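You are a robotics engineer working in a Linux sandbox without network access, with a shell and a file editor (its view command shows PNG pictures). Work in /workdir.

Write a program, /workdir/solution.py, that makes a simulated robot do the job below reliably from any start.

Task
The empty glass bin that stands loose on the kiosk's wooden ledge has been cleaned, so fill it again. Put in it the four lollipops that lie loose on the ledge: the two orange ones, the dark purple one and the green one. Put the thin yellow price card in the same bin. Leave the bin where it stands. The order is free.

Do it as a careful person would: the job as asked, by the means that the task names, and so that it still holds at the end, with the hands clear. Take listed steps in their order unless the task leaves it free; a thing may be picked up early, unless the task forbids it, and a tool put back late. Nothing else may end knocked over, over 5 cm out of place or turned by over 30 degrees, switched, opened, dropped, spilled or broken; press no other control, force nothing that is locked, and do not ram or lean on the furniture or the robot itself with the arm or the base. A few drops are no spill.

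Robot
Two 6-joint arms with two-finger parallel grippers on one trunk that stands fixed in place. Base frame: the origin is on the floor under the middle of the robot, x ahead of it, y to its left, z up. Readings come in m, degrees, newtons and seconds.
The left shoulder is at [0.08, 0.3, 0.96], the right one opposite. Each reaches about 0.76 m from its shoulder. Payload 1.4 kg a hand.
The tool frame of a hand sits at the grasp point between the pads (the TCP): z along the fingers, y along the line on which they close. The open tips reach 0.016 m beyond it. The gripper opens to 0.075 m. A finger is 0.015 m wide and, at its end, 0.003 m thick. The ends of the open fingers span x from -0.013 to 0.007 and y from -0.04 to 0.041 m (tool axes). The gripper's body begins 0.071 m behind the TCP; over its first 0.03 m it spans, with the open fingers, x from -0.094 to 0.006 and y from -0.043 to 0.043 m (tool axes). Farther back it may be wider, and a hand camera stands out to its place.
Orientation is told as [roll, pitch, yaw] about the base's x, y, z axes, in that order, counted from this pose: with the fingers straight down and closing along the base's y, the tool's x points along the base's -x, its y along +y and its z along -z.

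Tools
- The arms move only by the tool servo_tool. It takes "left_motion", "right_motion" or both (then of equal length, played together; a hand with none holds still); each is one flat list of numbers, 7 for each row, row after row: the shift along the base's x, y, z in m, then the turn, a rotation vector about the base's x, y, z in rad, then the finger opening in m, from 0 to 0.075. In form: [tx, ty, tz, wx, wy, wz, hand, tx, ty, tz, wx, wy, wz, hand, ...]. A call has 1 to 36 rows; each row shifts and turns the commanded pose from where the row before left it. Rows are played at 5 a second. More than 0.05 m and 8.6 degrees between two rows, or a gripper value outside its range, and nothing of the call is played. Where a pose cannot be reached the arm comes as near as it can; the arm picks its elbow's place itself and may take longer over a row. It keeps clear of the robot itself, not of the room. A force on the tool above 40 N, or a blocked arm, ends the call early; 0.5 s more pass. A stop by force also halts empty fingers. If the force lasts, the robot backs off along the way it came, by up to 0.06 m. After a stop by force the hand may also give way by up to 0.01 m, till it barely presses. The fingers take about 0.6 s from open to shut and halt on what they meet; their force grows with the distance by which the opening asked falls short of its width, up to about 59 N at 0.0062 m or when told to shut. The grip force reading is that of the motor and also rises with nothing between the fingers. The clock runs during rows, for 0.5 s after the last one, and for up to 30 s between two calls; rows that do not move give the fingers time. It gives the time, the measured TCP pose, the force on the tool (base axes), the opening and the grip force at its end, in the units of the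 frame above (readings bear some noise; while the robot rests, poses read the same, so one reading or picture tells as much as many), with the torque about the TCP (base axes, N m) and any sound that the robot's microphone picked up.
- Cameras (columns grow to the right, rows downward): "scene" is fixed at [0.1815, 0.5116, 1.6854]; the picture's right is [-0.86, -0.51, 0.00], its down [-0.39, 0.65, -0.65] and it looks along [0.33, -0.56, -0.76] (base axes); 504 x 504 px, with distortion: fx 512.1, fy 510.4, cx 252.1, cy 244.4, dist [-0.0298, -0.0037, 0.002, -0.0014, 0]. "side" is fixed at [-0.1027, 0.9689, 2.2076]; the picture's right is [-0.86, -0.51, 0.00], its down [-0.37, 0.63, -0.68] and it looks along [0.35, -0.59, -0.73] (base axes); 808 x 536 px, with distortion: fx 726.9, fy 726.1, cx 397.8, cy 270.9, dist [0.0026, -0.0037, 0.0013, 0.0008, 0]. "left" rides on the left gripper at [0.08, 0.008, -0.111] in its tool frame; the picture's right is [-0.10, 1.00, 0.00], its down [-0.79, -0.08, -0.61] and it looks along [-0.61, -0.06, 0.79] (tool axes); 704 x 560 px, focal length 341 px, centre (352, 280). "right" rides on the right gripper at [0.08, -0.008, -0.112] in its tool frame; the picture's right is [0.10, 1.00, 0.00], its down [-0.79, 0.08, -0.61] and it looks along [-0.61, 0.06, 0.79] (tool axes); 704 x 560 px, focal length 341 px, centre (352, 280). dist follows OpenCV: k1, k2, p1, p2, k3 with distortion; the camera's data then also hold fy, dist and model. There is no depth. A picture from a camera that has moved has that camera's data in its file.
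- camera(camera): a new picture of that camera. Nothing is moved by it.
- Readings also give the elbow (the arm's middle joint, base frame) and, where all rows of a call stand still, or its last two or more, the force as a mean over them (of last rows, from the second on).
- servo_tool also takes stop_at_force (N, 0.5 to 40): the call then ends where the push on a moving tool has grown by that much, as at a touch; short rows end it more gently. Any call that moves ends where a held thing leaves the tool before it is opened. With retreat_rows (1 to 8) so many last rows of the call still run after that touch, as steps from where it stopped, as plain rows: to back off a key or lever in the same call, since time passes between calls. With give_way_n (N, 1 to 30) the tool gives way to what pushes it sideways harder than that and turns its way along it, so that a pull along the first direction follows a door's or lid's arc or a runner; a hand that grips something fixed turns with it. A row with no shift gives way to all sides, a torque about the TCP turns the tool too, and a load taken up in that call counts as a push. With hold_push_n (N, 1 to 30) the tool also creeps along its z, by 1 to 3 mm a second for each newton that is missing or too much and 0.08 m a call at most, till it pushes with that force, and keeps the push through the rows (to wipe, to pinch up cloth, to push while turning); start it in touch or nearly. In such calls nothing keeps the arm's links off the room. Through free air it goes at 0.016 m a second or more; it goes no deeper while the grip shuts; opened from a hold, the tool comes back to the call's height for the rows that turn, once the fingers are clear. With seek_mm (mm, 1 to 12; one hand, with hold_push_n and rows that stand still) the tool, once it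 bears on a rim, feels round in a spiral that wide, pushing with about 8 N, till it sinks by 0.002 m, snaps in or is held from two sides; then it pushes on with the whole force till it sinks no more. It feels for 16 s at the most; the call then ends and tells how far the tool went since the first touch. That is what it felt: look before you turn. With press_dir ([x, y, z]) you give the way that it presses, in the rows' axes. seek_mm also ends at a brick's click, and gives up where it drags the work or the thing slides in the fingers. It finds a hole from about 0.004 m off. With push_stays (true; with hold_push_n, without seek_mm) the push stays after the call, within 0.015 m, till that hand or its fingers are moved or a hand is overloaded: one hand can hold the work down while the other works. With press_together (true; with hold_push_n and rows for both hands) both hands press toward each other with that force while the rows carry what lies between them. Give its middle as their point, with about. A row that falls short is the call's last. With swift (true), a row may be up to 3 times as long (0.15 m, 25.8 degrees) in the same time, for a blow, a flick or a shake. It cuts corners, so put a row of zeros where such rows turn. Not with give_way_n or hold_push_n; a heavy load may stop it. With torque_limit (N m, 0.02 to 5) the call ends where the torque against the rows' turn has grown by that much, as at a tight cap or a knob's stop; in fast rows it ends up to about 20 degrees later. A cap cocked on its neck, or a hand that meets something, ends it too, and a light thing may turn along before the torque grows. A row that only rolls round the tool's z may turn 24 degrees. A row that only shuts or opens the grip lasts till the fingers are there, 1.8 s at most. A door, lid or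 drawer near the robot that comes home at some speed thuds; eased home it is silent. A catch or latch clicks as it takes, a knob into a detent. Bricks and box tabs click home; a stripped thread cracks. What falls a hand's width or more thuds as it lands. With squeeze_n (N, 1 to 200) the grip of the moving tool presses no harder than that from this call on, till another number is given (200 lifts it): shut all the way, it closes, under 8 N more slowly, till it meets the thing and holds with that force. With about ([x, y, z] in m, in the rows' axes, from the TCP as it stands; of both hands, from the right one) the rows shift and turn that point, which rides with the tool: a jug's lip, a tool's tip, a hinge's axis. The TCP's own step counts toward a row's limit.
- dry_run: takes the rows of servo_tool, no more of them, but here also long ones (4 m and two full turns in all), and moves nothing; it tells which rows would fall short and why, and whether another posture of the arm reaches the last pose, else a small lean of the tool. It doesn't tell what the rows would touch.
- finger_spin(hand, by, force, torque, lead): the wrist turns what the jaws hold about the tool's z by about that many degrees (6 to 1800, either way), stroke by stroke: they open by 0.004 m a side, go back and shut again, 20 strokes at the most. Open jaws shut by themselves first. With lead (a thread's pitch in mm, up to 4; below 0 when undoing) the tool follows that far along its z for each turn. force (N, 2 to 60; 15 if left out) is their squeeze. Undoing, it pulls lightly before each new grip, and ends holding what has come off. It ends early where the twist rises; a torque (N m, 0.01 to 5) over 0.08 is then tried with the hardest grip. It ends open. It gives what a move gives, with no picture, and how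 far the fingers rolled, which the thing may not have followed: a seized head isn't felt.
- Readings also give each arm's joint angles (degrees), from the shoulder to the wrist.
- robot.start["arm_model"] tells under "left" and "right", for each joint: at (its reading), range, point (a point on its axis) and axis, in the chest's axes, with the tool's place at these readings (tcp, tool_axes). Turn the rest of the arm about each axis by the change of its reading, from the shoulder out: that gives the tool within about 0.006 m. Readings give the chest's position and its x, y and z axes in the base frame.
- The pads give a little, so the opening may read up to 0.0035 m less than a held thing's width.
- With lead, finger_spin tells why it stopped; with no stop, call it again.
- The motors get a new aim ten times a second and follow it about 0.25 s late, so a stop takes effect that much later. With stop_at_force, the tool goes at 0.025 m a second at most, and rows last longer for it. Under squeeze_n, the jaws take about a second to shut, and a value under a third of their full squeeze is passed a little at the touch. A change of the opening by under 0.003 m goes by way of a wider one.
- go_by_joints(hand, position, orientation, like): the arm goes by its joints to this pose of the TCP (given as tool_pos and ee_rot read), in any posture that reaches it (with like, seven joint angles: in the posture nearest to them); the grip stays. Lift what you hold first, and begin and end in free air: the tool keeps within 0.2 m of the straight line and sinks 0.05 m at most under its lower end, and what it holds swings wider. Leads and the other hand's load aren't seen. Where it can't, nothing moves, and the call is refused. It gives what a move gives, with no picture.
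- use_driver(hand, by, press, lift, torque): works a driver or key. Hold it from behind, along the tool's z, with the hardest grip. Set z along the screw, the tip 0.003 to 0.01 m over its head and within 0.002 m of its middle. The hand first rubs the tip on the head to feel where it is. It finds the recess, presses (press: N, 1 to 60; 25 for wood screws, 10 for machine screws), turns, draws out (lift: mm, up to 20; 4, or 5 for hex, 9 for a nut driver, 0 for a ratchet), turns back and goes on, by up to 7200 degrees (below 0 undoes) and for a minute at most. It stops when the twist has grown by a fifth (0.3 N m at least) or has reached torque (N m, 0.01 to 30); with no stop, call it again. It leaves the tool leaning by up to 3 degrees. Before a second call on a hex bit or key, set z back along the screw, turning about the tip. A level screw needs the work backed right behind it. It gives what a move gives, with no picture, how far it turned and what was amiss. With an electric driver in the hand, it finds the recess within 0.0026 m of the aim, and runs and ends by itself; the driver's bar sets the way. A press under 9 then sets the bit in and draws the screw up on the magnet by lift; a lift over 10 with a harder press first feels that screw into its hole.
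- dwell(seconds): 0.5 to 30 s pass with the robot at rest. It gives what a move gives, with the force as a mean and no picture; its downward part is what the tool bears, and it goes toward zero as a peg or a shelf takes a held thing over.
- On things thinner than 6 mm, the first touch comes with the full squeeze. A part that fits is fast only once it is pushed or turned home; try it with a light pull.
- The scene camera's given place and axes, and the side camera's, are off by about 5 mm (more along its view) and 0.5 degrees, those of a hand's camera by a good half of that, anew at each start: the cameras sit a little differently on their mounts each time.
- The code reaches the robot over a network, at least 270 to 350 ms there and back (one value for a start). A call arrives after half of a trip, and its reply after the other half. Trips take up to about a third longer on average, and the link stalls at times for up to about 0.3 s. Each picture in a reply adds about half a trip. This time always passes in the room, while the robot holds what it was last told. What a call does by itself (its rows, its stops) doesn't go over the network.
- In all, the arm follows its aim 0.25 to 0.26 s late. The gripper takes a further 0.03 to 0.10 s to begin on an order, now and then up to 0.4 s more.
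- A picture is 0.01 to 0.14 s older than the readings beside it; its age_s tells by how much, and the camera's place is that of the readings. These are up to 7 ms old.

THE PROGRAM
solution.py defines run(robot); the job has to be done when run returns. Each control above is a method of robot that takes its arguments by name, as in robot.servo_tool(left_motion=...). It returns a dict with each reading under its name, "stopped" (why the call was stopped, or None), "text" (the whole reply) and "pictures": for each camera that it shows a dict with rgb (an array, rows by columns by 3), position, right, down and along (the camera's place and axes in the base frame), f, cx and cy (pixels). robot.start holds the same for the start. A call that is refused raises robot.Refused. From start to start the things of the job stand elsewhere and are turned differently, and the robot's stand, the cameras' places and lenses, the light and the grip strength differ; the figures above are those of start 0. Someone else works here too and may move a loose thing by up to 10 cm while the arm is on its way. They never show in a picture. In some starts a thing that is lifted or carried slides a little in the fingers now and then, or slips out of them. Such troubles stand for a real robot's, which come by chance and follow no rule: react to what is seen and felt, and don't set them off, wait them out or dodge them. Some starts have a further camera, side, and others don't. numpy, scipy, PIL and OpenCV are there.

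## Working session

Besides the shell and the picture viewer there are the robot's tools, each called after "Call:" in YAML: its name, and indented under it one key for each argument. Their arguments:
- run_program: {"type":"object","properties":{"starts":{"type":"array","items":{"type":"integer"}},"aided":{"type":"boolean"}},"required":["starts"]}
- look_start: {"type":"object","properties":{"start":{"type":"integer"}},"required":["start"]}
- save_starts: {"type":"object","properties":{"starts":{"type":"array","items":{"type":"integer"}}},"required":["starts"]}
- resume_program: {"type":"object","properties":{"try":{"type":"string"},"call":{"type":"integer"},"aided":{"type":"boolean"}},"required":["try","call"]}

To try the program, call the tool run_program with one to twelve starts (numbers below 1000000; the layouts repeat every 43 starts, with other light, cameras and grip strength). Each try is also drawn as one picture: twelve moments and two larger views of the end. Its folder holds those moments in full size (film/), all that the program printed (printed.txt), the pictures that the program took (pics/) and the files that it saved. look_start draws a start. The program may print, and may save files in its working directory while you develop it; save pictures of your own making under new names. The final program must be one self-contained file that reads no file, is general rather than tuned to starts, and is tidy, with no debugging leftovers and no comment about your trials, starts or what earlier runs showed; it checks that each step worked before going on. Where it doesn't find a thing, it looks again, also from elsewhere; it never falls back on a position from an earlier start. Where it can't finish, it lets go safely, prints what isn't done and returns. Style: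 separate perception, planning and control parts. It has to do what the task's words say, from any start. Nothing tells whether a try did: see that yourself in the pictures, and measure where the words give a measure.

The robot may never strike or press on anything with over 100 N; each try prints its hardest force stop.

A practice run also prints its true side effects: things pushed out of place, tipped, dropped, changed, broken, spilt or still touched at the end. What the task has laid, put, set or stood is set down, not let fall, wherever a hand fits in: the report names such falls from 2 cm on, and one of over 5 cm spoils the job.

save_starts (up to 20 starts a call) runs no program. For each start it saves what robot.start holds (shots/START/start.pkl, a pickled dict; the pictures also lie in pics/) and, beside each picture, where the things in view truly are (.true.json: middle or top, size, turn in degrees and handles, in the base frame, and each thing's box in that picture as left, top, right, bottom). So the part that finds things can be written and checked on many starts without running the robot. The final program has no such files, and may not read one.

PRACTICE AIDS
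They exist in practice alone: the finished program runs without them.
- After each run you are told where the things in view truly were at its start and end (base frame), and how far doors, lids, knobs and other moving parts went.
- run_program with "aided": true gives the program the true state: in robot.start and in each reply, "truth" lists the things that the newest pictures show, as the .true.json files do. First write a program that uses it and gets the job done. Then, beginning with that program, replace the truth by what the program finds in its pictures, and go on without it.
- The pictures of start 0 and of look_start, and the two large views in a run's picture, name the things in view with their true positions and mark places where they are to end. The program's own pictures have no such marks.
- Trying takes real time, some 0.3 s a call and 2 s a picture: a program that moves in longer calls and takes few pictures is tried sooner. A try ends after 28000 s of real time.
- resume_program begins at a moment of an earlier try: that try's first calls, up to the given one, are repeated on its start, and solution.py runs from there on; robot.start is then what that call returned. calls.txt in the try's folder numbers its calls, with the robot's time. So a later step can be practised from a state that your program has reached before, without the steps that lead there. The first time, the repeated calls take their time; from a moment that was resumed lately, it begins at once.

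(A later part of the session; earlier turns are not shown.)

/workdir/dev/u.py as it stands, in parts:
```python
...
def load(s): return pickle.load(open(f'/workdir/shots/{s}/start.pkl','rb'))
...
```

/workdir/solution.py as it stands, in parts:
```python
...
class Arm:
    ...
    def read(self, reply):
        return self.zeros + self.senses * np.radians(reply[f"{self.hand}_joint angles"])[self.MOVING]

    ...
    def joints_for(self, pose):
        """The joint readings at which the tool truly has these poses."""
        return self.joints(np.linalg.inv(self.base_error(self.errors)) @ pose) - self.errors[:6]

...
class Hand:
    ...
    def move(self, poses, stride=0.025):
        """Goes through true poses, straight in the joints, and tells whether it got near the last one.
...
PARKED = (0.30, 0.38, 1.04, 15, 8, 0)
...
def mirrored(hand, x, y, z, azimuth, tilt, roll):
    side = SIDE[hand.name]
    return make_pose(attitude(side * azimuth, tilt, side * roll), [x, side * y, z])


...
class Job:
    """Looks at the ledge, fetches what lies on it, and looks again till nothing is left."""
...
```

View /workdir/v/m.png

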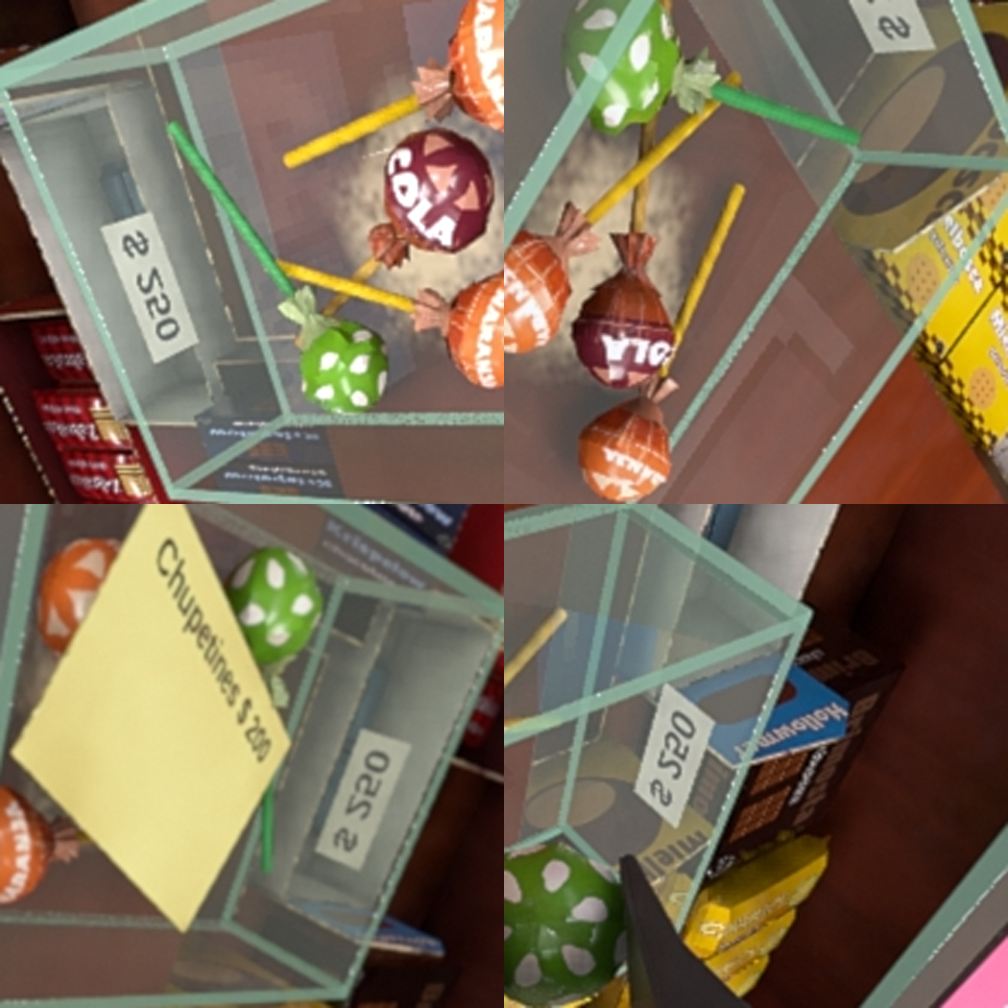

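Call:
run_program:
  starts: [313,314,315,316,317,318,319,320,321,322,323,324]
  aided: false

```text
start 313: the program ran to its end; ended at 860 s after 365 calls; force stops 0; side effects: none; picture: runs/029_start313/film.png
truly, at the start (base frame, m): price card middle [0.612, -0.146, 0.931], turned 11.0 degrees; $ 250 glass bin top [0.615, 0.065, 0.934], turned -90.0 degrees; lollipop middle [0.615, 0.198, 0.939], turned -30.0 degrees; lollipop middle [0.634, 0.241, 0.939], turned -15.0 degrees; lollipop middle [0.626, -0.04, 0.939], turned 160.0 degrees; dotted lollipop middle [0.726, 0.221, 0.939], turned 96.0 degrees; taped note middle [0.547, -0.375, 0.878]; key fob middle [0.617, 0.341, 0.936], turned -125.0 degrees; chocolate wafer middle [0.607, -0.237, 0.941], turned -4.0 degrees; chocolate wafer middle [0.607, -0.237, 0.957], turned -4.0 degrees; sealed wafer carton middle [0.632, -0.349, 0.958], turned -94.0 degrees; wrapped toffee middle [0.606, -0.347, 1.038], turned 75.0 degrees; blue wafer carton middle [0.64, -0.239, 0.964], turned -94.0 degrees; delivery note middle [0.652, 0.369, 0.93]; brass door key middle [0.658, 0.358, 0.932], turned to -0.0 degrees (shut -35.0, open 100.0); steel door key middle [0.66, 0.367, 0.934], turned to 0.0 degrees (shut -35.0, open 100.0)
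truly, at the end (base frame, m): price card middle [0.631, 0.067, 0.963], turned 83.0 degrees; $ 250 glass bin top [0.615, 0.065, 0.934], turned -90.0 degrees; lollipop middle [0.638, 0.079, 0.943], turned 35.0 degrees; lollipop middle [0.622, 0.019, 0.944], turned -9.0 degrees; lollipop middle [0.618, 0.077, 0.953], turned 157.0 degrees; dotted lollipop middle [0.613, 0.034, 0.943], turned 170.0 degrees; taped note middle [0.547, -0.375, 0.878]; wrapped toffee middle [0.606, -0.347, 1.038], turned 75.0 degrees; wrapped toffee middle [0.604, -0.434, 1.038], turned 56.0 degrees; wrapped toffee middle [0.608, -0.42, 1.07], turned -59.0 degrees; wrapped toffee middle [0.609, -0.423, 1.054], turned -46.0 degrees; wrapped toffee middle [0.615, -0.397, 1.038], turned -41.0 degrees; wrapped bonbon middle [0.6, -0.376, 1.166], turned 101.0 degrees; wrapped toffee middle [0.624, -0.405, 1.054], turned 134.0 degrees; wrapped toffee middle [0.626, -0.343, 1.055], turned -20.0 degrees; wrapped toffee middle [0.63, -0.367, 1.052], turned 170.0 degrees
truly, parts that move: brass door key turns from -35 (shut) to 100 (open) degrees: -0 at the start, -0 to -0 on the way, -0 at the end; steel door key turns from -35 (shut) to 100 (open) degrees: 0 at the start, 0 to 0 on the way, 0 at the end
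The lollipops and the card are in the bin.

start 314: the program ran to its end; ended at 851 s after 368 calls; force stops 0; side effects: none; picture: runs/029_start314/film.png
truly, at the start (base frame, m): price card middle [0.545, -0.185, 0.931], turned -90.0 degrees; $ 250 glass bin top [0.565, 0.015, 0.934], turned -90.0 degrees; lollipop middle [0.565, 0.148, 0.939], turned -30.0 degrees; lollipop middle [0.584, 0.191, 0.939], turned -15.0 degrees; lollipop middle [0.613, -0.093, 0.939], turned -16.0 degrees; dotted lollipop middle [0.661, 0.2, 0.938], turned 0.0 degrees; taped note middle [0.497, -0.425, 0.878]; key fob middle [0.567, 0.291, 0.936], turned -125.0 degrees; chocolate wafer middle [0.557, -0.287, 0.957], turned -4.0 degrees; delivery note middle [0.602, 0.319, 0.93]; blue wafer carton middle [0.59, -0.289, 0.964], turned -94.0 degrees; brass door key middle [0.608, 0.308, 0.932], turned to -0.0 degrees (shut -35.0, open 100.0); delivery note middle [0.608, 0.326, 0.931]; steel door key middle [0.61, 0.317, 0.934], turned to 0.0 degrees (shut -35.0, open 100.0); mobile phone middle [0.6, 0.378, 0.935], turned -91.0 degrees; sealed wafer carton middle [0.582, -0.399, 0.958], turned -94.0 degrees
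truly, at the end (base frame, m): price card middle [0.558, 0.004, 0.967], turned -22.0 degrees; $ 250 glass bin top [0.565, 0.015, 0.934], turned -90.0 degrees; lollipop middle [0.593, 0.019, 0.943], turned 35.0 degrees; lollipop middle [0.568, 0.027, 0.943], turned 22.0 degrees; lollipop middle [0.594, 0.037, 0.945], turned -20.0 degrees; dotted lollipop middle [0.56, -0.027, 0.943], turned -1.0 degrees; wrapped toffee middle [0.556, -0.397, 1.038], turned 75.0 degrees; taped note middle [0.497, -0.425, 0.878]; wrapped toffee middle [0.565, -0.447, 1.038], turned -41.0 degrees; wrapped toffee middle [0.554, -0.484, 1.038], turned 56.0 degrees; wrapped toffee middle [0.558, -0.47, 1.07], turned -59.0 degrees; wrapped toffee middle [0.559, -0.473, 1.054], turned -46.0 degrees; wrapped toffee middle [0.58, -0.417, 1.052], turned 170.0 degrees; wrapped bonbon middle [0.55, -0.426, 1.166], turned 101.0 degrees; wrapped toffee middle [0.574, -0.455, 1.054], turned 134.0 degrees; chocolate wafer middle [0.557, -0.287, 0.957], turned -4.0 degrees
truly, parts that move: brass door key turns from -35 (shut) to 100 (open) degrees: -0 at the start, -0 to -0 on the way, -0 at the end; steel door key turns from -35 (shut) to 100 (open) degrees: 0 at the start, 0 to 0 on the way, 0 at the end
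Setback: the card isn't under the fingertips.
The lollipops and the card are in the bin.

start 315: the program ran to its end; ended at 725 s after 304 calls; force stops 0; side effects: none; picture: runs/029_start315/film.png
truly, at the start (base frame, m): price card middle [0.495, -0.185, 0.931], turned -90.0 degrees; $ 250 glass bin top [0.515, 0.015, 0.934], turned -90.0 degrees; lollipop middle [0.515, 0.148, 0.939], turned -30.0 degrees; lollipop middle [0.534, 0.191, 0.939], turned -15.0 degrees; lollipop middle [0.581, -0.141, 0.939], turned -80.0 degrees; dotted lollipop middle [0.611, 0.2, 0.938], turned 0.0 degrees; taped note middle [0.447, -0.425, 0.878]; chocolate wafer middle [0.507, -0.287, 0.957], turned -4.0 degrees; key fob middle [0.517, 0.291, 0.936], turned -125.0 degrees; blue wafer carton middle [0.54, -0.289, 0.964], turned -94.0 degrees; delivery note middle [0.552, 0.319, 0.93]; sealed wafer carton middle [0.532, -0.399, 0.958], turned -94.0 degrees; brass door key middle [0.558, 0.308, 0.932], turned to -0.0 degrees (shut -35.0, open 100.0); delivery note middle [0.558, 0.326, 0.931]; steel door key middle [0.56, 0.317, 0.934], turned to 0.0 degrees (shut -35.0, open 100.0); mobile phone middle [0.55, 0.378, 0.935], turned -91.0 degrees
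truly, at the end (base frame, m): price card middle [0.508, 0.013, 0.978], turned -21.0 degrees; $ 250 glass bin top [0.515, 0.015, 0.934], turned -90.0 degrees; lollipop middle [0.541, 0.012, 0.943], turned 34.0 degrees; lollipop middle [0.563, 0.013, 0.943], turned -57.0 degrees; lollipop middle [0.565, 0.024, 0.947], turned 69.0 degrees; dotted lollipop middle [0.518, 0.044, 0.953], turned 33.0 degrees; wrapped toffee middle [0.506, -0.397, 1.038], turned 75.0 degrees; taped note middle [0.447, -0.425, 0.878]; wrapped toffee middle [0.515, -0.447, 1.038], turned -41.0 degrees; wrapped toffee middle [0.508, -0.47, 1.07], turned -59.0 degrees; wrapped toffee middle [0.504, -0.484, 1.038], turned 56.0 degrees; wrapped toffee middle [0.509, -0.473, 1.054], turned -46.0 degrees; wrapped toffee middle [0.53, -0.417, 1.052], turned 170.0 degrees; wrapped toffee middle [0.524, -0.455, 1.054], turned 134.0 degrees; chocolate wafer middle [0.507, -0.287, 0.957], turned -4.0 degrees; wrapped bonbon middle [0.5, -0.426, 1.166], turned 101.0 degrees
truly, parts that move: brass door key turns from -35 (shut) to 100 (open) degrees: -0 at the start, -0 to -0 on the way, -0 at the end; steel door key turns from -35 (shut) to 100 (open) degrees: 0 at the start, 0 to 0 on the way, 0 at the end
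The lollipops and the card are in the bin.

start 316: the program ran to its end; ended at 740 s after 309 calls; force stops 0; side effects: none; picture: runs/029_start316/film.png
truly, at the start (base frame, m): price card middle [0.537, -0.142, 0.931], turned 100.0 degrees; $ 250 glass bin top [0.565, 0.015, 0.934], turned -90.0 degrees; lollipop middle [0.565, 0.148, 0.939], turned -30.0 degrees; lollipop middle [0.584, 0.191, 0.939], turned -15.0 degrees; lollipop middle [0.639, -0.159, 0.939], turned -65.0 degrees; dotted lollipop middle [0.661, 0.2, 0.938], turned 0.0 degrees; taped note middle [0.497, -0.425, 0.878]; chocolate wafer middle [0.557, -0.287, 0.941], turned -4.0 degrees; key fob middle [0.567, 0.291, 0.936], turned -125.0 degrees; chocolate wafer middle [0.557, -0.287, 0.957], turned -4.0 degrees; blue wafer carton middle [0.59, -0.289, 0.964], turned -94.0 degrees; delivery note middle [0.602, 0.319, 0.93]; brass door key middle [0.608, 0.308, 0.932], turned to -0.0 degrees (shut -35.0, open 100.0); delivery note middle [0.608, 0.326, 0.931]; sealed wafer carton middle [0.582, -0.399, 0.958], turned -94.0 degrees; steel door key middle [0.61, 0.317, 0.934], turned to 0.0 degrees (shut -35.0, open 100.0)
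truly, at the end (base frame, m): price card middle [0.587, 0.026, 0.958], turned 171.0 degrees; $ 250 glass bin top [0.565, 0.015, 0.934], turned -90.0 degrees; lollipop middle [0.588, 0.013, 0.943], turned 31.0 degrees; lollipop middle [0.572, 0.027, 0.943], turned 11.0 degrees; lollipop middle [0.603, 0.025, 0.944], turned -40.0 degrees; dotted lollipop middle [0.56, -0.028, 0.943], turned -3.0 degrees; wrapped toffee middle [0.556, -0.397, 1.038], turned 75.0 degrees; taped note middle [0.497, -0.425, 0.878]; wrapped toffee middle [0.565, -0.447, 1.038], turned -41.0 degrees; wrapped toffee middle [0.554, -0.484, 1.038], turned 56.0 degrees; wrapped toffee middle [0.558, -0.47, 1.07], turned -59.0 degrees; wrapped toffee middle [0.576, -0.393, 1.055], turned -20.0 degrees; wrapped toffee middle [0.559, -0.473, 1.054], turned -46.0 degrees; wrapped bonbon middle [0.55, -0.426, 1.166], turned 101.0 degrees; wrapped toffee middle [0.58, -0.417, 1.052], turned 170.0 degrees; chocolate wafer middle [0.557, -0.287, 0.957], turned -4.0 degrees
truly, parts that move: brass door key turns from -35 (shut) to 100 (open) degrees: -0 at the start, -0 to -0 on the way, -0 at the end; steel door key turns from -35 (shut) to 100 (open) degrees: 0 at the start, 0 to 0 on the way, 0 at the end
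The lollipops and the card are in the bin.

start 317: the program ran to its end; ended at 5 s after 2 calls; force stops 0; side effects: none; picture: runs/029_start317/film.png
truly, at the start (base frame, m): price card middle [0.545, -0.185, 0.931], turned -90.0 degrees; $ 250 glass bin top [0.61, 0.022, 0.934], turned 87.0 degrees; lollipop middle [0.565, 0.148, 0.939], turned -30.0 degrees; lollipop middle [0.584, 0.191, 0.939], turned -15.0 degrees; lollipop middle [0.611, -0.181, 0.939], turned -82.0 degrees; dotted lollipop middle [0.656, 0.251, 0.939], turned 8.0 degrees; taped note middle [0.497, -0.425, 0.878]; chocolate wafer middle [0.557, -0.287, 0.941], turned -4.0 degrees; key fob middle [0.567, 0.291, 0.936], turned -125.0 degrees; chocolate wafer middle [0.557, -0.287, 0.957], turned -4.0 degrees; blue wafer carton middle [0.59, -0.289, 0.964], turned -94.0 degrees; delivery note middle [0.602, 0.319, 0.93]; brass door key middle [0.608, 0.308, 0.932], turned to -0.0 degrees (shut -35.0, open 100.0); delivery note middle [0.608, 0.326, 0.931]; steel door key middle [0.61, 0.317, 0.934], turned to 0.0 degrees (shut -35.0, open 100.0); sealed wafer carton middle [0.582, -0.399, 0.958], turned -94.0 degrees
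truly, at the end (base frame, m): price card middle [0.545, -0.185, 0.931], turned -90.0 degrees; $ 250 glass bin top [0.61, 0.022, 0.934], turned 87.0 degrees; lollipop middle [0.565, 0.148, 0.939], turned -30.0 degrees; lollipop middle [0.584, 0.191, 0.939], turned -15.0 degrees; lollipop middle [0.611, -0.181, 0.939], turned -82.0 degrees; dotted lollipop middle [0.656, 0.251, 0.939], turned 8.0 degrees; taped note middle [0.497, -0.425, 0.878]; chocolate wafer middle [0.557, -0.287, 0.941], turned -4.0 degrees; chocolate wafer middle [0.557, -0.287, 0.957], turned -4.0 degrees; blue wafer carton middle [0.59, -0.289, 0.964], turned -94.0 degrees; sealed wafer carton middle [0.582, -0.399, 0.958], turned -94.0 degrees; wrapped toffee middle [0.556, -0.397, 1.038], turned 75.0 degrees; chocolate wafer middle [0.623, -0.291, 0.941], turned -4.0 degrees; chocolate wafer middle [0.624, -0.291, 0.957], turned -4.0 degrees; wrapped toffee middle [0.587, -0.392, 1.038], turned -108.0 degrees; wrapped toffee middle [0.576, -0.393, 1.055], turned -20.0 degrees
truly, parts that move: brass door key turns from -35 (shut) to 100 (open) degrees: -0 at the start, -0 to -0 on the way, -0 at the end; steel door key turns from -35 (shut) to 100 (open) degrees: 0 at the start, 0 to 0 on the way, 0 at the end
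Setback: a move was stopped (stopped in row 4 (right hand): the arm was blocked; the commanded pose is now the measured one).
Not done. Not seen in the bin: 4 of the lollipops and the price card.

start 318: the program ran to its end; ended at 724 s after 317 calls; force stops 0; side effects: none; picture: runs/029_start318/film.png
truly, at the start (base frame, m): price card middle [0.542, -0.16, 0.931], turned -86.0 degrees; $ 250 glass bin top [0.582, -0.004, 0.934], turned 80.0 degrees; lollipop middle [0.565, 0.148, 0.939], turned -30.0 degrees; lollipop middle [0.584, 0.191, 0.939], turned -15.0 degrees; lollipop middle [0.618, -0.183, 0.939], turned -104.0 degrees; dotted lollipop middle [0.661, 0.2, 0.938], turned 0.0 degrees; taped note middle [0.497, -0.425, 0.878]; chocolate wafer middle [0.557, -0.287, 0.941], turned -4.0 degrees; key fob middle [0.567, 0.291, 0.936], turned -125.0 degrees; chocolate wafer middle [0.557, -0.287, 0.957], turned -4.0 degrees; delivery note middle [0.602, 0.319, 0.93]; blue wafer carton middle [0.59, -0.289, 0.964], turned -94.0 degrees; brass door key middle [0.608, 0.308, 0.932], turned to -0.0 degrees (shut -35.0, open 100.0); delivery note middle [0.608, 0.326, 0.931]; steel door key middle [0.61, 0.317, 0.934], turned to 0.0 degrees (shut -35.0, open 100.0); sealed wafer carton middle [0.582, -0.399, 0.958], turned -94.0 degrees
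truly, at the end (base frame, m): price card middle [0.597, -0.011, 0.961], turned -32.0 degrees; $ 250 glass bin top [0.582, -0.004, 0.934], turned 80.0 degrees; lollipop middle [0.601, 0.0, 0.943], turned 21.0 degrees; lollipop middle [0.634, -0.003, 0.943], turned -74.0 degrees; lollipop middle [0.604, -0.004, 0.951], turned -72.0 degrees; dotted lollipop middle [0.595, 0.007, 0.947], turned -27.0 degrees; wrapped toffee middle [0.556, -0.397, 1.038], turned 75.0 degrees; taped note middle [0.497, -0.425, 0.878]; wrapped toffee middle [0.565, -0.447, 1.038], turned -41.0 degrees; wrapped toffee middle [0.554, -0.484, 1.038], turned 56.0 degrees; wrapped toffee middle [0.558, -0.47, 1.07], turned -59.0 degrees; wrapped toffee middle [0.576, -0.393, 1.055], turned -20.0 degrees; wrapped toffee middle [0.559, -0.473, 1.054], turned -46.0 degrees; wrapped toffee middle [0.58, -0.417, 1.052], turned 170.0 degrees; wrapped bonbon middle [0.55, -0.426, 1.166], turned 101.0 degrees; wrapped toffee middle [0.574, -0.455, 1.054], turned 134.0 degrees
truly, parts that move: brass door key turns from -35 (shut) to 100 (open) degrees: -0 at the start, -0 to -0 on the way, -0 at the end; steel door key turns from -35 (shut) to 100 (open) degrees: 0 at the start, 0 to 0 on the way, 0 at the end
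The lollipops and the card are in the bin.

start 319: the program ran to its end; ended at 943 s after 399 calls; force stops 0; side effects: none; picture: runs/029_start319/film.png
truly, at the start (base frame, m): price card middle [0.537, -0.168, 0.931], turned 102.0 degrees; $ 250 glass bin top [0.565, 0.015, 0.934], turned -90.0 degrees; lollipop middle [0.565, 0.148, 0.939], turned -30.0 degrees; lollipop middle [0.584, 0.191, 0.939], turned -15.0 degrees; lollipop middle [0.661, -0.164, 0.939], turned -94.0 degrees; dotted lollipop middle [0.668, 0.127, 0.939], turned -75.0 degrees; taped note middle [0.497, -0.425, 0.878]; chocolate wafer middle [0.557, -0.287, 0.941], turned -4.0 degrees; key fob middle [0.567, 0.291, 0.936], turned -125.0 degrees; chocolate wafer middle [0.557, -0.287, 0.957], turned -4.0 degrees; blue wafer carton middle [0.59, -0.289, 0.964], turned -94.0 degrees; delivery note middle [0.602, 0.319, 0.93]; brass door key middle [0.608, 0.308, 0.932], turned to -0.0 degrees (shut -35.0, open 100.0); delivery note middle [0.608, 0.326, 0.931]; steel door key middle [0.61, 0.317, 0.934], turned to 0.0 degrees (shut -35.0, open 100.0); sealed wafer carton middle [0.582, -0.399, 0.958], turned -94.0 degrees
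truly, at the end (base frame, m): price card middle [0.565, 0.003, 0.958], turned 166.0 degrees; $ 250 glass bin top [0.565, 0.015, 0.934], turned -90.0 degrees; lollipop middle [0.551, 0.005, 0.943], turned 0.0 degrees; lollipop middle [0.603, 0.028, 0.943], turned -55.0 degrees; lollipop middle [0.579, 0.038, 0.948], turned -19.0 degrees; dotted lollipop middle [0.593, -0.003, 0.943], turned -46.0 degrees; taped note middle [0.497, -0.425, 0.878]; wrapped toffee middle [0.558, -0.47, 1.07], turned -59.0 degrees; wrapped toffee middle [0.559, -0.473, 1.054], turned -46.0 degrees; wrapped toffee middle [0.576, -0.393, 1.055], turned -20.0 degrees; wrapped bonbon middle [0.55, -0.426, 1.166], turned 101.0 degrees; wrapped toffee middle [0.574, -0.455, 1.054], turned 134.0 degrees; wrapped toffee middle [0.587, -0.392, 1.038], turned -108.0 degrees; chocolate wafer middle [0.557, -0.287, 0.957], turned -4.0 degrees; wrapped bonbon middle [0.546, -0.389, 1.192], turned -95.0 degrees; wrapped bonbon middle [0.561, -0.379, 1.166], turned 179.0 degrees
truly, parts that move: brass door key turns from -35 (shut) to 100 (open) degrees: -0 at the start, -0 to -0 on the way, -0 at the end; steel door key turns from -35 (shut) to 100 (open) degrees: 0 at the start, 0 to 0 on the way, 0 at the end
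Setback: the card isn't under the fingertips.
The lollipops and the card are in the bin.

start 320: the program ran to its end; ended at 765 s after 321 calls; force stops 0; side effects: none; picture: runs/029_start320/film.png
truly, at the start (base frame, m): price card middle [0.545, -0.185, 0.931], turned -90.0 degrees; $ 250 glass bin top [0.594, 0.013, 0.934], turned -93.0 degrees; lollipop middle [0.565, 0.148, 0.939], turned -30.0 degrees; lollipop middle [0.584, 0.191, 0.939], turned -15.0 degrees; lollipop middle [0.634, -0.162, 0.939], turned 149.0 degrees; dotted lollipop middle [0.66, 0.141, 0.938], turned -35.0 degrees; taped note middle [0.498, -0.425, 0.878]; chocolate wafer middle [0.557, -0.287, 0.941], turned -4.0 degrees; chocolate wafer middle [0.557, -0.287, 0.957], turned -4.0 degrees; key fob middle [0.567, 0.291, 0.936], turned -125.0 degrees; blue wafer carton middle [0.59, -0.289, 0.964], turned -94.0 degrees; delivery note middle [0.602, 0.319, 0.93]; brass door key middle [0.608, 0.308, 0.932], turned to -0.0 degrees (shut -35.0, open 100.0); delivery note middle [0.608, 0.326, 0.931]; steel door key middle [0.61, 0.317, 0.934], turned to 0.0 degrees (shut -35.0, open 100.0); sealed wafer carton middle [0.582, -0.399, 0.958], turned -94.0 degrees
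truly, at the end (base frame, m): price card middle [0.603, 0.007, 0.963], turned -22.0 degrees; $ 250 glass bin top [0.594, 0.013, 0.934], turned -93.0 degrees; lollipop middle [0.605, 0.004, 0.943], turned 24.0 degrees; lollipop middle [0.604, 0.0, 0.948], turned -44.0 degrees; lollipop middle [0.6, 0.003, 0.952], turned 167.0 degrees; dotted lollipop middle [0.643, 0.018, 0.943], turned -61.0 degrees; wrapped toffee middle [0.556, -0.397, 1.038], turned 75.0 degrees; taped note middle [0.498, -0.425, 0.878]; wrapped toffee middle [0.565, -0.447, 1.038], turned -41.0 degrees; wrapped toffee middle [0.554, -0.484, 1.038], turned 56.0 degrees; wrapped toffee middle [0.558, -0.47, 1.07], turned -59.0 degrees; wrapped toffee middle [0.559, -0.473, 1.054], turned -46.0 degrees; wrapped bonbon middle [0.55, -0.426, 1.166], turned 101.0 degrees; wrapped toffee middle [0.574, -0.455, 1.054], turned 134.0 degrees; chocolate wafer middle [0.557, -0.287, 0.957], turned -4.0 degrees; wrapped bonbon middle [0.561, -0.379, 1.166], turned 179.0 degrees
truly, parts that move: brass door key turns from -35 (shut) to 100 (open) degrees: -0 at the start, -0 to -0 on the way, -0 at the end; steel door key turns from -35 (shut) to 100 (open) degrees: 0 at the start, 0 to 0 on the way, 0 at the end
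The lollipops and the card are in the bin.

start 321: the program ran to its end; ended at 710 s after 303 calls; force stops 0; side effects: none; picture: runs/029_start321/film.png
truly, at the start (base frame, m): price card middle [0.495, -0.235, 0.931], turned -90.0 degrees; $ 250 glass bin top [0.533, -0.056, 0.934], turned -85.0 degrees; lollipop middle [0.515, 0.098, 0.939], turned -30.0 degrees; lollipop middle [0.534, 0.141, 0.939], turned -15.0 degrees; lollipop middle [0.577, -0.195, 0.939], turned -120.0 degrees; dotted lollipop middle [0.609, 0.1, 0.938], turned 8.0 degrees; chocolate wafer middle [0.507, -0.337, 0.957], turned -4.0 degrees; key fob middle [0.517, 0.241, 0.936], turned -125.0 degrees; taped note middle [0.447, -0.475, 0.878]; mobile phone middle [0.55, 0.328, 0.935], turned -91.0 degrees; delivery note middle [0.552, 0.269, 0.93]; blue wafer carton middle [0.54, -0.339, 0.964], turned -94.0 degrees; delivery note middle [0.558, 0.276, 0.931]; brass door key middle [0.558, 0.258, 0.932], turned to -0.0 degrees (shut -35.0, open 100.0); steel door key middle [0.56, 0.267, 0.934], turned to 0.0 degrees (shut -35.0, open 100.0); wrapped mint middle [0.506, 0.471, 0.943], turned 165.0 degrees
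truly, at the end (base frame, m): price card middle [0.532, -0.06, 0.963], turned -86.0 degrees; $ 250 glass bin top [0.533, -0.056, 0.934], turned -85.0 degrees; lollipop middle [0.547, -0.068, 0.943], turned 29.0 degrees; lollipop middle [0.562, -0.052, 0.944], turned -22.0 degrees; lollipop middle [0.546, -0.053, 0.949], turned -154.0 degrees; dotted lollipop middle [0.591, -0.055, 0.944], turned 76.0 degrees; wrapped toffee middle [0.506, -0.447, 1.038], turned 75.0 degrees; wrapped mint middle [0.496, 0.492, 1.039], turned 93.0 degrees; wrapped mint middle [0.506, 0.471, 1.021], turned 165.0 degrees; chocolate wafer middle [0.507, -0.337, 0.957], turned -4.0 degrees; wrapped mint middle [0.506, 0.482, 1.032], turned -127.0 degrees; wrapped mint middle [0.496, 0.511, 1.028], turned 89.0 degrees; wrapped toffee middle [0.526, -0.443, 1.055], turned -20.0 degrees; taped note middle [0.447, -0.475, 0.878]; wrapped mint middle [0.496, 0.492, 0.961], turned 93.0 degrees; chew packet middle [0.535, 0.411, 1.02], turned 1.0 degrees
truly, parts that move: brass door key turns from -35 (shut) to 100 (open) degrees: -0 at the start, -0 to -0 on the way, -0 at the end; steel door key turns from -35 (shut) to 100 (open) degrees: 0 at the start, 0 to 0 on the way, 0 at the end
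The lollipops and the card are in the bin.

start 322: the program ran to its end; ended at 912 s after 391 calls; force stops 0; side effects: none; picture: runs/029_start322/film.png
truly, at the start (base frame, m): price card middle [0.528, -0.133, 0.931], turned 95.0 degrees; $ 250 glass bin top [0.594, 0.003, 0.934], turned 84.0 degrees; lollipop middle [0.565, 0.148, 0.939], turned -30.0 degrees; lollipop middle [0.584, 0.191, 0.939], turned -15.0 degrees; lollipop middle [0.61, -0.152, 0.939], turned -90.0 degrees; dotted lollipop middle [0.661, 0.2, 0.938], turned 0.0 degrees; taped note middle [0.497, -0.425, 0.878]; key fob middle [0.567, 0.291, 0.936], turned -125.0 degrees; chocolate wafer middle [0.557, -0.287, 0.957], turned -4.0 degrees; delivery note middle [0.602, 0.319, 0.93]; blue wafer carton middle [0.59, -0.289, 0.964], turned -94.0 degrees; brass door key middle [0.608, 0.308, 0.932], turned to -0.0 degrees (shut -35.0, open 100.0); delivery note middle [0.608, 0.326, 0.931]; steel door key middle [0.61, 0.317, 0.934], turned to 0.0 degrees (shut -35.0, open 100.0); sealed wafer carton middle [0.582, -0.399, 0.958], turned -94.0 degrees; mobile phone middle [0.6, 0.378, 0.935], turned -91.0 degrees
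truly, at the end (base frame, m): price card middle [0.617, -0.006, 0.955], turned 171.0 degrees; $ 250 glass bin top [0.594, 0.003, 0.934], turned 84.0 degrees; lollipop middle [0.606, 0.004, 0.943], turned 20.0 degrees; lollipop middle [0.635, 0.008, 0.943], turned -51.0 degrees; lollipop middle [0.603, 0.017, 0.947], turned -53.0 degrees; dotted lollipop middle [0.588, 0.024, 0.95], turned -15.0 degrees; wrapped toffee middle [0.556, -0.397, 1.038], turned 75.0 degrees; taped note middle [0.497, -0.425, 0.878]; wrapped toffee middle [0.565, -0.447, 1.038], turned -41.0 degrees; wrapped toffee middle [0.554, -0.484, 1.038], turned 56.0 degrees; wrapped toffee middle [0.558, -0.47, 1.07], turned -59.0 degrees; wrapped toffee middle [0.559, -0.473, 1.054], turned -46.0 degrees; wrapped toffee middle [0.576, -0.393, 1.055], turned -20.0 degrees; wrapped toffee middle [0.58, -0.417, 1.052], turned 170.0 degrees; wrapped bonbon middle [0.55, -0.426, 1.166], turned 101.0 degrees; wrapped toffee middle [0.574, -0.455, 1.054], turned 134.0 degrees
truly, parts that move: brass door key turns from -35 (shut) to 100 (open) degrees: -0 at the start, -0 to -0 on the way, -0 at the end; steel door key turns from -35 (shut) to 100 (open) degrees: 0 at the start, 0 to 0 on the way, 0 at the end
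Setback: the card isn't under the fingertips.
The lollipops and the card are in the bin.

start 323: the program ran to its end; ended at 932 s after 399 calls; force stops 0; side effects: lollipop was let fall 2 cm into its place; picture: runs/029_start323/film.png
truly, at the start (base frame, m): price card middle [0.624, -0.138, 0.931], turned 178.0 degrees; $ 250 glass bin top [0.641, 0.045, 0.934], turned 176.0 degrees; lollipop middle [0.615, 0.198, 0.939], turned -30.0 degrees; lollipop middle [0.634, 0.241, 0.939], turned -15.0 degrees; lollipop middle [0.643, -0.068, 0.939], turned -2.0 degrees; dotted lollipop middle [0.708, 0.211, 0.939], turned 43.0 degrees; taped note middle [0.547, -0.375, 0.878]; key fob middle [0.617, 0.341, 0.936], turned -125.0 degrees; chocolate wafer middle [0.607, -0.237, 0.957], turned -4.0 degrees; sealed wafer carton middle [0.632, -0.349, 0.958], turned -94.0 degrees; wrapped toffee middle [0.606, -0.347, 1.038], turned 75.0 degrees; blue wafer carton middle [0.64, -0.239, 0.964], turned -94.0 degrees; delivery note middle [0.652, 0.369, 0.93]; brass door key middle [0.658, 0.358, 0.932], turned to -0.0 degrees (shut -35.0, open 100.0); steel door key middle [0.66, 0.367, 0.934], turned to 0.0 degrees (shut -35.0, open 100.0); delivery note middle [0.658, 0.376, 0.931]
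truly, at the end (base frame, m): price card middle [0.617, 0.07, 0.953], turned -93.0 degrees; $ 250 glass bin top [0.641, 0.045, 0.934], turned 177.0 degrees; lollipop middle [0.656, 0.028, 0.943], turned -61.0 degrees; lollipop middle [0.686, 0.018, 0.943], turned -85.0 degrees; lollipop middle [0.64, -0.022, 0.944], turned -13.0 degrees; dotted lollipop middle [0.662, 0.039, 0.953], turned 67.0 degrees; taped note middle [0.547, -0.375, 0.878]; wrapped toffee middle [0.606, -0.347, 1.038], turned 75.0 degrees; wrapped toffee middle [0.604, -0.434, 1.038], turned 56.0 degrees; wrapped toffee middle [0.608, -0.42, 1.07], turned -59.0 degrees; wrapped toffee middle [0.609, -0.423, 1.054], turned -46.0 degrees; wrapped toffee middle [0.615, -0.397, 1.038], turned -41.0 degrees; wrapped bonbon middle [0.6, -0.376, 1.166], turned 101.0 degrees; wrapped toffee middle [0.624, -0.405, 1.054], turned 134.0 degrees; wrapped toffee middle [0.626, -0.343, 1.055], turned -20.0 degrees; wrapped toffee middle [0.63, -0.367, 1.052], turned 170.0 degrees
truly, parts that move: brass door key turns from -35 (shut) to 100 (open) degrees: -0 at the start, -0 to -0 on the way, -0 at the end; steel door key turns from -35 (shut) to 100 (open) degrees: 0 at the start, 0 to 0 on the way, 0 at the end
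The lollipops and the card are in the bin.

start 324: the program ran to its end; ended at 729 s after 306 calls; force stops 0; side effects: none; picture: runs/029_start324/film.png
truly, at the start (base frame, m): price card middle [0.545, -0.135, 0.931], turned -90.0 degrees; $ 250 glass bin top [0.593, 0.076, 0.934], turned 94.0 degrees; lollipop middle [0.565, 0.198, 0.939], turned -30.0 degrees; lollipop middle [0.584, 0.241, 0.939], turned -15.0 degrees; lollipop middle [0.641, -0.098, 0.939], turned 86.0 degrees; dotted lollipop middle [0.656, 0.291, 0.939], turned 22.0 degrees; key fob middle [0.567, 0.341, 0.936], turned -125.0 degrees; taped note middle [0.497, -0.375, 0.878]; delivery note middle [0.602, 0.369, 0.93]; brass door key middle [0.608, 0.358, 0.932], turned to -0.0 degrees (shut -35.0, open 100.0); steel door key middle [0.61, 0.367, 0.934], turned to 0.0 degrees (shut -35.0, open 100.0); delivery note middle [0.608, 0.376, 0.931]; mobile phone middle [0.6, 0.428, 0.935], turned -91.0 degrees; chocolate wafer middle [0.557, -0.237, 0.941], turned -4.0 degrees; chocolate wafer middle [0.557, -0.237, 0.957], turned -4.0 degrees; sealed wafer carton middle [0.582, -0.349, 0.958], turned -94.0 degrees
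truly, at the end (base frame, m): price card middle [0.591, 0.065, 0.966], turned -17.0 degrees; $ 250 glass bin top [0.593, 0.076, 0.934], turned 94.0 degrees; lollipop middle [0.594, 0.089, 0.943], turned 35.0 degrees; lollipop middle [0.617, 0.115, 0.943], turned 4.0 degrees; lollipop middle [0.597, 0.097, 0.944], turned -176.0 degrees; dotted lollipop middle [0.64, 0.082, 0.945], turned 60.0 degrees; taped note middle [0.497, -0.375, 0.878]; wrapped toffee middle [0.556, -0.347, 1.038], turned 75.0 degrees; wrapped toffee middle [0.554, -0.434, 1.038], turned 56.0 degrees; wrapped toffee middle [0.558, -0.42, 1.07], turned -59.0 degrees; wrapped toffee middle [0.559, -0.423, 1.054], turned -46.0 degrees; wrapped toffee middle [0.565, -0.397, 1.038], turned -41.0 degrees; wrapped toffee middle [0.574, -0.405, 1.054], turned 134.0 degrees; wrapped bonbon middle [0.55, -0.376, 1.166], turned 101.0 degrees; wrapped toffee middle [0.576, -0.343, 1.055], turned -20.0 degrees; wrapped toffee middle [0.58, -0.367, 1.052], turned 170.0 degrees
truly, parts that move: brass door key turns from -35 (shut) to 100 (open) degrees: -0 at the start, -0 to -0 on the way, -0 at the end; steel door key turns from -35 (shut) to 100 (open) degrees: 0 at the start, 0 to 0 on the way, 0 at the end
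The lollipops and the card are in the bin.
```

View /workdir/runs/029_start317/film.png

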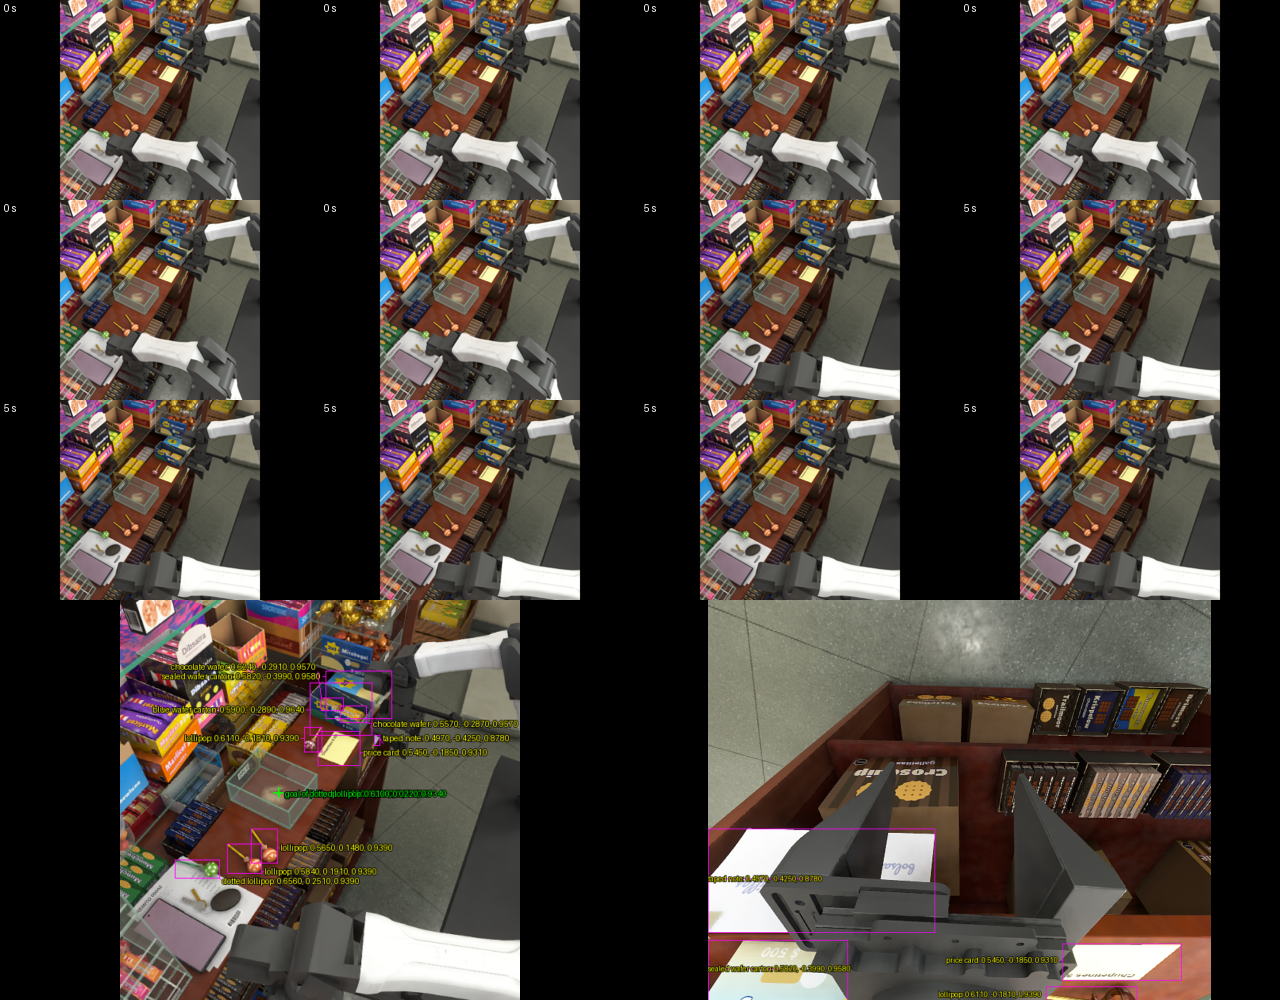

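```bash
cd /workdir; cat runs/029_start317/calls.txt; ls runs/029_start317/* ; cat dev/u.py | head -40; ls shots | tr '\n' ' '
```

```text
1 3.0 s servo_tool
2 4.5 s servo_tool
runs/029_start317/calls.txt
runs/029_start317/film.png
runs/029_start317/printed.txt
runs/029_start317/solution.py

runs/029_start317/film:
00_0s.png
01_0s.png
02_0s.png
03_0s.png
04_0s.png
05_0s.png
06_5s.png
07_5s.png
08_5s.png
09_5s.png
10_5s.png
11_5s.png

runs/029_start317/pics:
000_left.json
000_left.png
000_right.json
000_right.png
000_scene.json
000_scene.png
000_side.json
000_side.png
import pickle,json,cv2,numpy as np
def load(s): return pickle.load(open(f'/workdir/shots/{s}/start.pkl','rb'))
def truth(s):
    T={}
    for c in ['scene','side','left','right']:
        try: t=json.load(open(f'/workdir/shots/{s}/pics/000_{c}.true.json'))['things']
        except: continue
        for x in t:
            T[(x['name'],tuple(x.get('centre',x.get('top'))))]=x
    return list(T.values())
def project(p,P):
    P=np.asarray(P,float)
    d=P-np.asarray(p['position'])
    z=d@np.asarray(p['along']); x=d@np.asarray(p['right'])/z; y=d@np.asarray(p['down'])/z
    if p.get('dist') is not None:
        k1,k2,p1,p2,k3=p['dist']; r2=x*x+y*y
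        k=1+k1*r2+k2*r2*r2+k3*r2**3
        x,y=x*k+2*p1*x*y+p2*(r2+2*x*x), y*k+p1*(r2+2*y*y)+2*p2*x*y
    return np.stack([p['cx']+p['f']*x,p['cy']+p.get('fy',p['f'])*y],-1)
def top(p,z=0.93,x0=0.42,x1=0.82,y0=-0.42,y1=0.42,res=0.001):
    X,Y=np.meshgrid(np.arange(x1,x0,-res),np.arange(y1,y0,-res),indexing='ij')
    uv=project(p,np.stack([X,Y,np.full_like(X,z)],-1)).astype(np.float32)
    return cv2.remap(p['rgb'],uv[...,0],uv[...,1],cv2.INTER_CUBIC)
def save(n,im): cv2.imwrite('/workdir/v/'+n,np.ascontiguousarray(im[...,::-1]))
def box_edges(c,sx,sy,z0,z1,yaw):
    a=np.radians(yaw); R=np.array([[np.cos(a),-np.sin(a)],[np.sin(a),np.cos(a)]])
    q=np.array([[1,1],[-1,1],[-1,-1],[1,-1]])*[sx/2,sy/2]@R.T+np.array(c[:2])
    lo=np.c_[q,np.full(4,z0)]; hi=np.c_[q,np.full(4,z1)]
    return [(lo[i],lo[(i+1)%4]) for i in range(4)]+[(hi[i],hi[(i+1)%4]) for i in range(4)]+[(lo[i],hi[i]) for i in range(4)]
def draw_edges(im,p,E,col,k=1,off=(0,0)):
    for a,b in E:
        P=np.linspace(a,b,12)
        if ((P-p['position'])@p['along']).min()<0.01: continue
        uv=(project(p,P)-off+0.5)*k-0.5
        cv2.polylines(im,[(uv*16).astype(np.int32)],False,col,1,cv2.LINE_AA,4)
def runlog(d): return pickle.load(open(f'/workdir/runs/{d}/log.pkl','rb'))
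import glob,os
def src(*names):
    g={}
    for f in sorted(glob.glob('/workdir/src/*.py')):
0 1 10 11 12 13 14 15 16 17 18 19 2 20 21 22 23 24 25 26 27 28 29 3 30 31 32 33 34 35 36 37 38 39 4 40 41 42 43 44 45 46 47 48 49 5 50 51 52 53 54 55 56 57 58 59 6 7 8 9 
```

Call:
save_starts:
  starts: [317]

```text
shots/317: start.pkl, pics/000_scene.true.json, pics/000_right.true.json, pics/000_left.true.json, pics/000_side.true.json
```

```bash
cd /workdir; cp solution.py dev/final_028.py; cat src/*.py > solution.py; cat >> solution.py <<'E'

def run(robot):
    np.set_printoptions(linewidth=200, suppress=True, precision=3)
    job = Job(robot)
    def tell(r, h):
        print({k: r[k] for k in r if k.startswith(h) or k in ("time_s", "stopped")})
    for hand in job.hands:
        tell(robot.start, hand.name)
        goal = mirrored(hand, *PARKED)
        print("joints", np.degrees(hand.arm.read(hand.reply)), "->", np.degrees(hand.arm.joints_for(goal)))
        for k in range(3):
            try:
                ok = hand.move(goal)
                print("moved", ok); tell(hand.reply, hand.name)
                break
            except Trouble as t:
                print(t); print(hand.reply["text"])
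E
python - <<'E'
import pickle,numpy as np,glob
for s in [317,16,59,0,1,2,3]:
    d=pickle.load(open(f'/workdir/shots/{s}/start.pkl','rb'))
    print(s,d['right_tool_pos'],d['right_ee_rot'],d['right_contact_force'],d['right_joint angles'])
E
```

```text
317 [0.3985, -0.303, 0.8852] [-0.4, -0.4, 0.0] [0.3, -0.2, 1.1] [-0.3, 26.7, 0.0, 93.3, 59.7, 90.4, -0.3]
16 [0.3984, -0.3008, 0.8853] [0.4, -0.4, 0.0] [0.2, -0.9, -0.6] [-0.3, 26.6, 0.0, 93.3, 59.7, 89.6, -0.3]
59 [0.3987, -0.3004, 0.8859] [0.4, -0.5, 0.0] [0.0, -0.4, -0.3] [-0.3, 26.6, 0.0, 93.2, 59.7, 89.6, -0.3]
0 [0.3937, -0.2984, 0.8844] [0.2, 0.8, 0.4] [-0.8, 0.3, 0.0] [0.2, 26.8, 0.0, 93.4, 60.5, 89.8, -0.2]
1 [0.3971, -0.3007, 0.8851] [0.4, -0.1, 0.0] [0.6, -0.4, 0.1] [-0.3, 26.7, 0.0, 93.3, 59.9, 89.6, -0.3]
2 [0.3084, -0.3009, 0.8853] [0.4, -0.7, 0.0] [-0.1, -0.4, -0.4] [-0.3, 7.8, 0.0, 118.2, 53.3, 89.6, -0.3]
3 [0.3967, -0.3029, 0.8852] [-0.3, -0.1, 0.0] [0.3, -0.5, 0.0] [-0.3, 26.7, 0.0, 93.3, 59.9, 90.3, -0.3]
```

Call:
run_program:
  starts: [317]
  aided: true

```text
start 317: the program ran to its end; ended at 6 s after 2 calls; force stops 0; side effects: none; picture: runs/031_start317/film.png
truly, at the start (base frame, m): price card middle [0.545, -0.185, 0.931], turned -90.0 degrees; $ 250 glass bin top [0.61, 0.022, 0.934], turned 87.0 degrees; lollipop middle [0.565, 0.148, 0.939], turned -30.0 degrees; lollipop middle [0.584, 0.191, 0.939], turned -15.0 degrees; lollipop middle [0.611, -0.181, 0.939], turned -82.0 degrees; dotted lollipop middle [0.656, 0.251, 0.939], turned 8.0 degrees; taped note middle [0.497, -0.425, 0.878]; chocolate wafer middle [0.557, -0.287, 0.941], turned -4.0 degrees; key fob middle [0.567, 0.291, 0.936], turned -125.0 degrees; chocolate wafer middle [0.557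, -0.287, 0.957], turned -4.0 degrees; blue wafer carton middle [0.59, -0.289, 0.964], turned -94.0 degrees; delivery note middle [0.602, 0.319, 0.93]; brass door key middle [0.608, 0.308, 0.932], turned to -0.0 degrees (shut -35.0, open 100.0); delivery note middle [0.608, 0.326, 0.931]; steel door key middle [0.61, 0.317, 0.934], turned to 0.0 degrees (shut -35.0, open 100.0); sealed wafer carton middle [0.582, -0.399, 0.958], turned -94.0 degrees
truly, at the end (base frame, m): price card middle [0.545, -0.185, 0.931], turned -90.0 degrees; $ 250 glass bin top [0.61, 0.022, 0.934], turned 87.0 degrees; lollipop middle [0.565, 0.148, 0.939], turned -30.0 degrees; lollipop middle [0.584, 0.191, 0.939], turned -15.0 degrees; lollipop middle [0.611, -0.181, 0.939], turned -82.0 degrees; dotted lollipop middle [0.656, 0.251, 0.939], turned 8.0 degrees; wrapped toffee middle [0.556, -0.397, 1.038], turned 75.0 degrees; taped note middle [0.497, -0.425, 0.878]; wrapped toffee middle [0.565, -0.447, 1.038], turned -41.0 degrees; wrapped toffee middle [0.554, -0.484, 1.038], turned 56.0 degrees; wrapped toffee middle [0.576, -0.393, 1.055], turned -20.0 degrees; wrapped toffee middle [0.558, -0.47, 1.07], turned -59.0 degrees; wrapped toffee middle [0.559, -0.473, 1.054], turned -46.0 degrees; chocolate wafer middle [0.557, -0.287, 0.957], turned -4.0 degrees; wrapped toffee middle [0.58, -0.417, 1.052], turned 170.0 degrees; wrapped toffee middle [0.574, -0.455, 1.054], turned 134.0 degrees
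truly, parts that move: brass door key turns from -35 (shut) to 100 (open) degrees: -0 at the start, -0 to -0 on the way, -0 at the end; steel door key turns from -35 (shut) to 100 (open) degrees: 0 at the start, 0 to 0 on the way, 0 at the end
{'stopped': None, 'time_s': 0.0, 'left_tool_pos': [0.3975, 0.2978, 0.8864], 'left_ee_rot': [-0.4, -0.2, -0.4], 'left_contact_force': [-0.6, -0.8, 0.1], 'left_moment': [0.0, -0.01, 0.0], 'left_opening': 0.075, 'left_grip_force': 0.1, 'left_joint angles': [0.2, 26.6, 0.0, 93.1, 60.1, 89.6, -0.2], 'left_elbow': [0.1992, 0.2998, 1.1949]}
joints [-0.202 26.606 79.325 60.11   0.403  0.203] -> [18.164 -0.403 76.588 82.073  0.44   3.134]
moved True
{'stopped': None, 'time_s': 2.9, 'left_tool_pos': [0.2987, 0.3806, 1.04], 'left_ee_rot': [0.1, -8.1, 14.7], 'left_contact_force': [2.5, 1.0, 0.1], 'left_moment': [-0.06, -0.02, -0.03], 'left_opening': 0.075, 'left_grip_force': 0.1, 'left_joint angles': [-18.3, -0.7, 0.0, 90.6, 82.0, 89.6, -3.5], 'left_elbow': [0.0754, 0.3031, 1.2262], "left joints allow a turn about the tool's z of": [120.0, -130.0]}
{'stopped': None, 'time_s': 0.0, 'right_tool_pos': [0.3985, -0.303, 0.8852], 'right_ee_rot': [-0.4, -0.4, 0.0], 'right_contact_force': [0.3, -0.2, 1.1], 'right_moment': [-0.01, 0.0, 0.0], 'right_opening': 0.0752, 'right_grip_force': 0.0, 'right_joint angles': [-0.3, 26.7, 0.0, 93.3, 59.7, 90.4, -0.3], 'right_elbow': [0.2004, -0.3012, 1.1966]}
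joints [-0.289 26.725 79.518 59.702  0.398 -0.296] -> [-18.199  -0.387  76.594  82.047  -0.445  -3.168]
moved True
{'stopped': None, 'time_s': 6.0, 'right_tool_pos': [0.3013, -0.3799, 1.0394], 'right_ee_rot': [-0.1, -8.0, -14.9], 'right_contact_force': [1.3, 0.4, -0.2], 'right_moment': [-0.04, -0.03, -0.06], 'right_opening': 0.0752, 'right_grip_force': 0.1, 'right_joint angles': [-18.0, -0.2, 0.0, 90.3, 81.9, 89.7, -3.1], 'right_elbow': [0.076, -0.304, 1.2254], "right joints allow a turn about the tool's z of": [130.0, -120.0]}
```

```bash
cd /workdir; cat > solution.py <<'E'
def run(robot):
    print(robot.start["text"])
E
```

```text
(no output)
```

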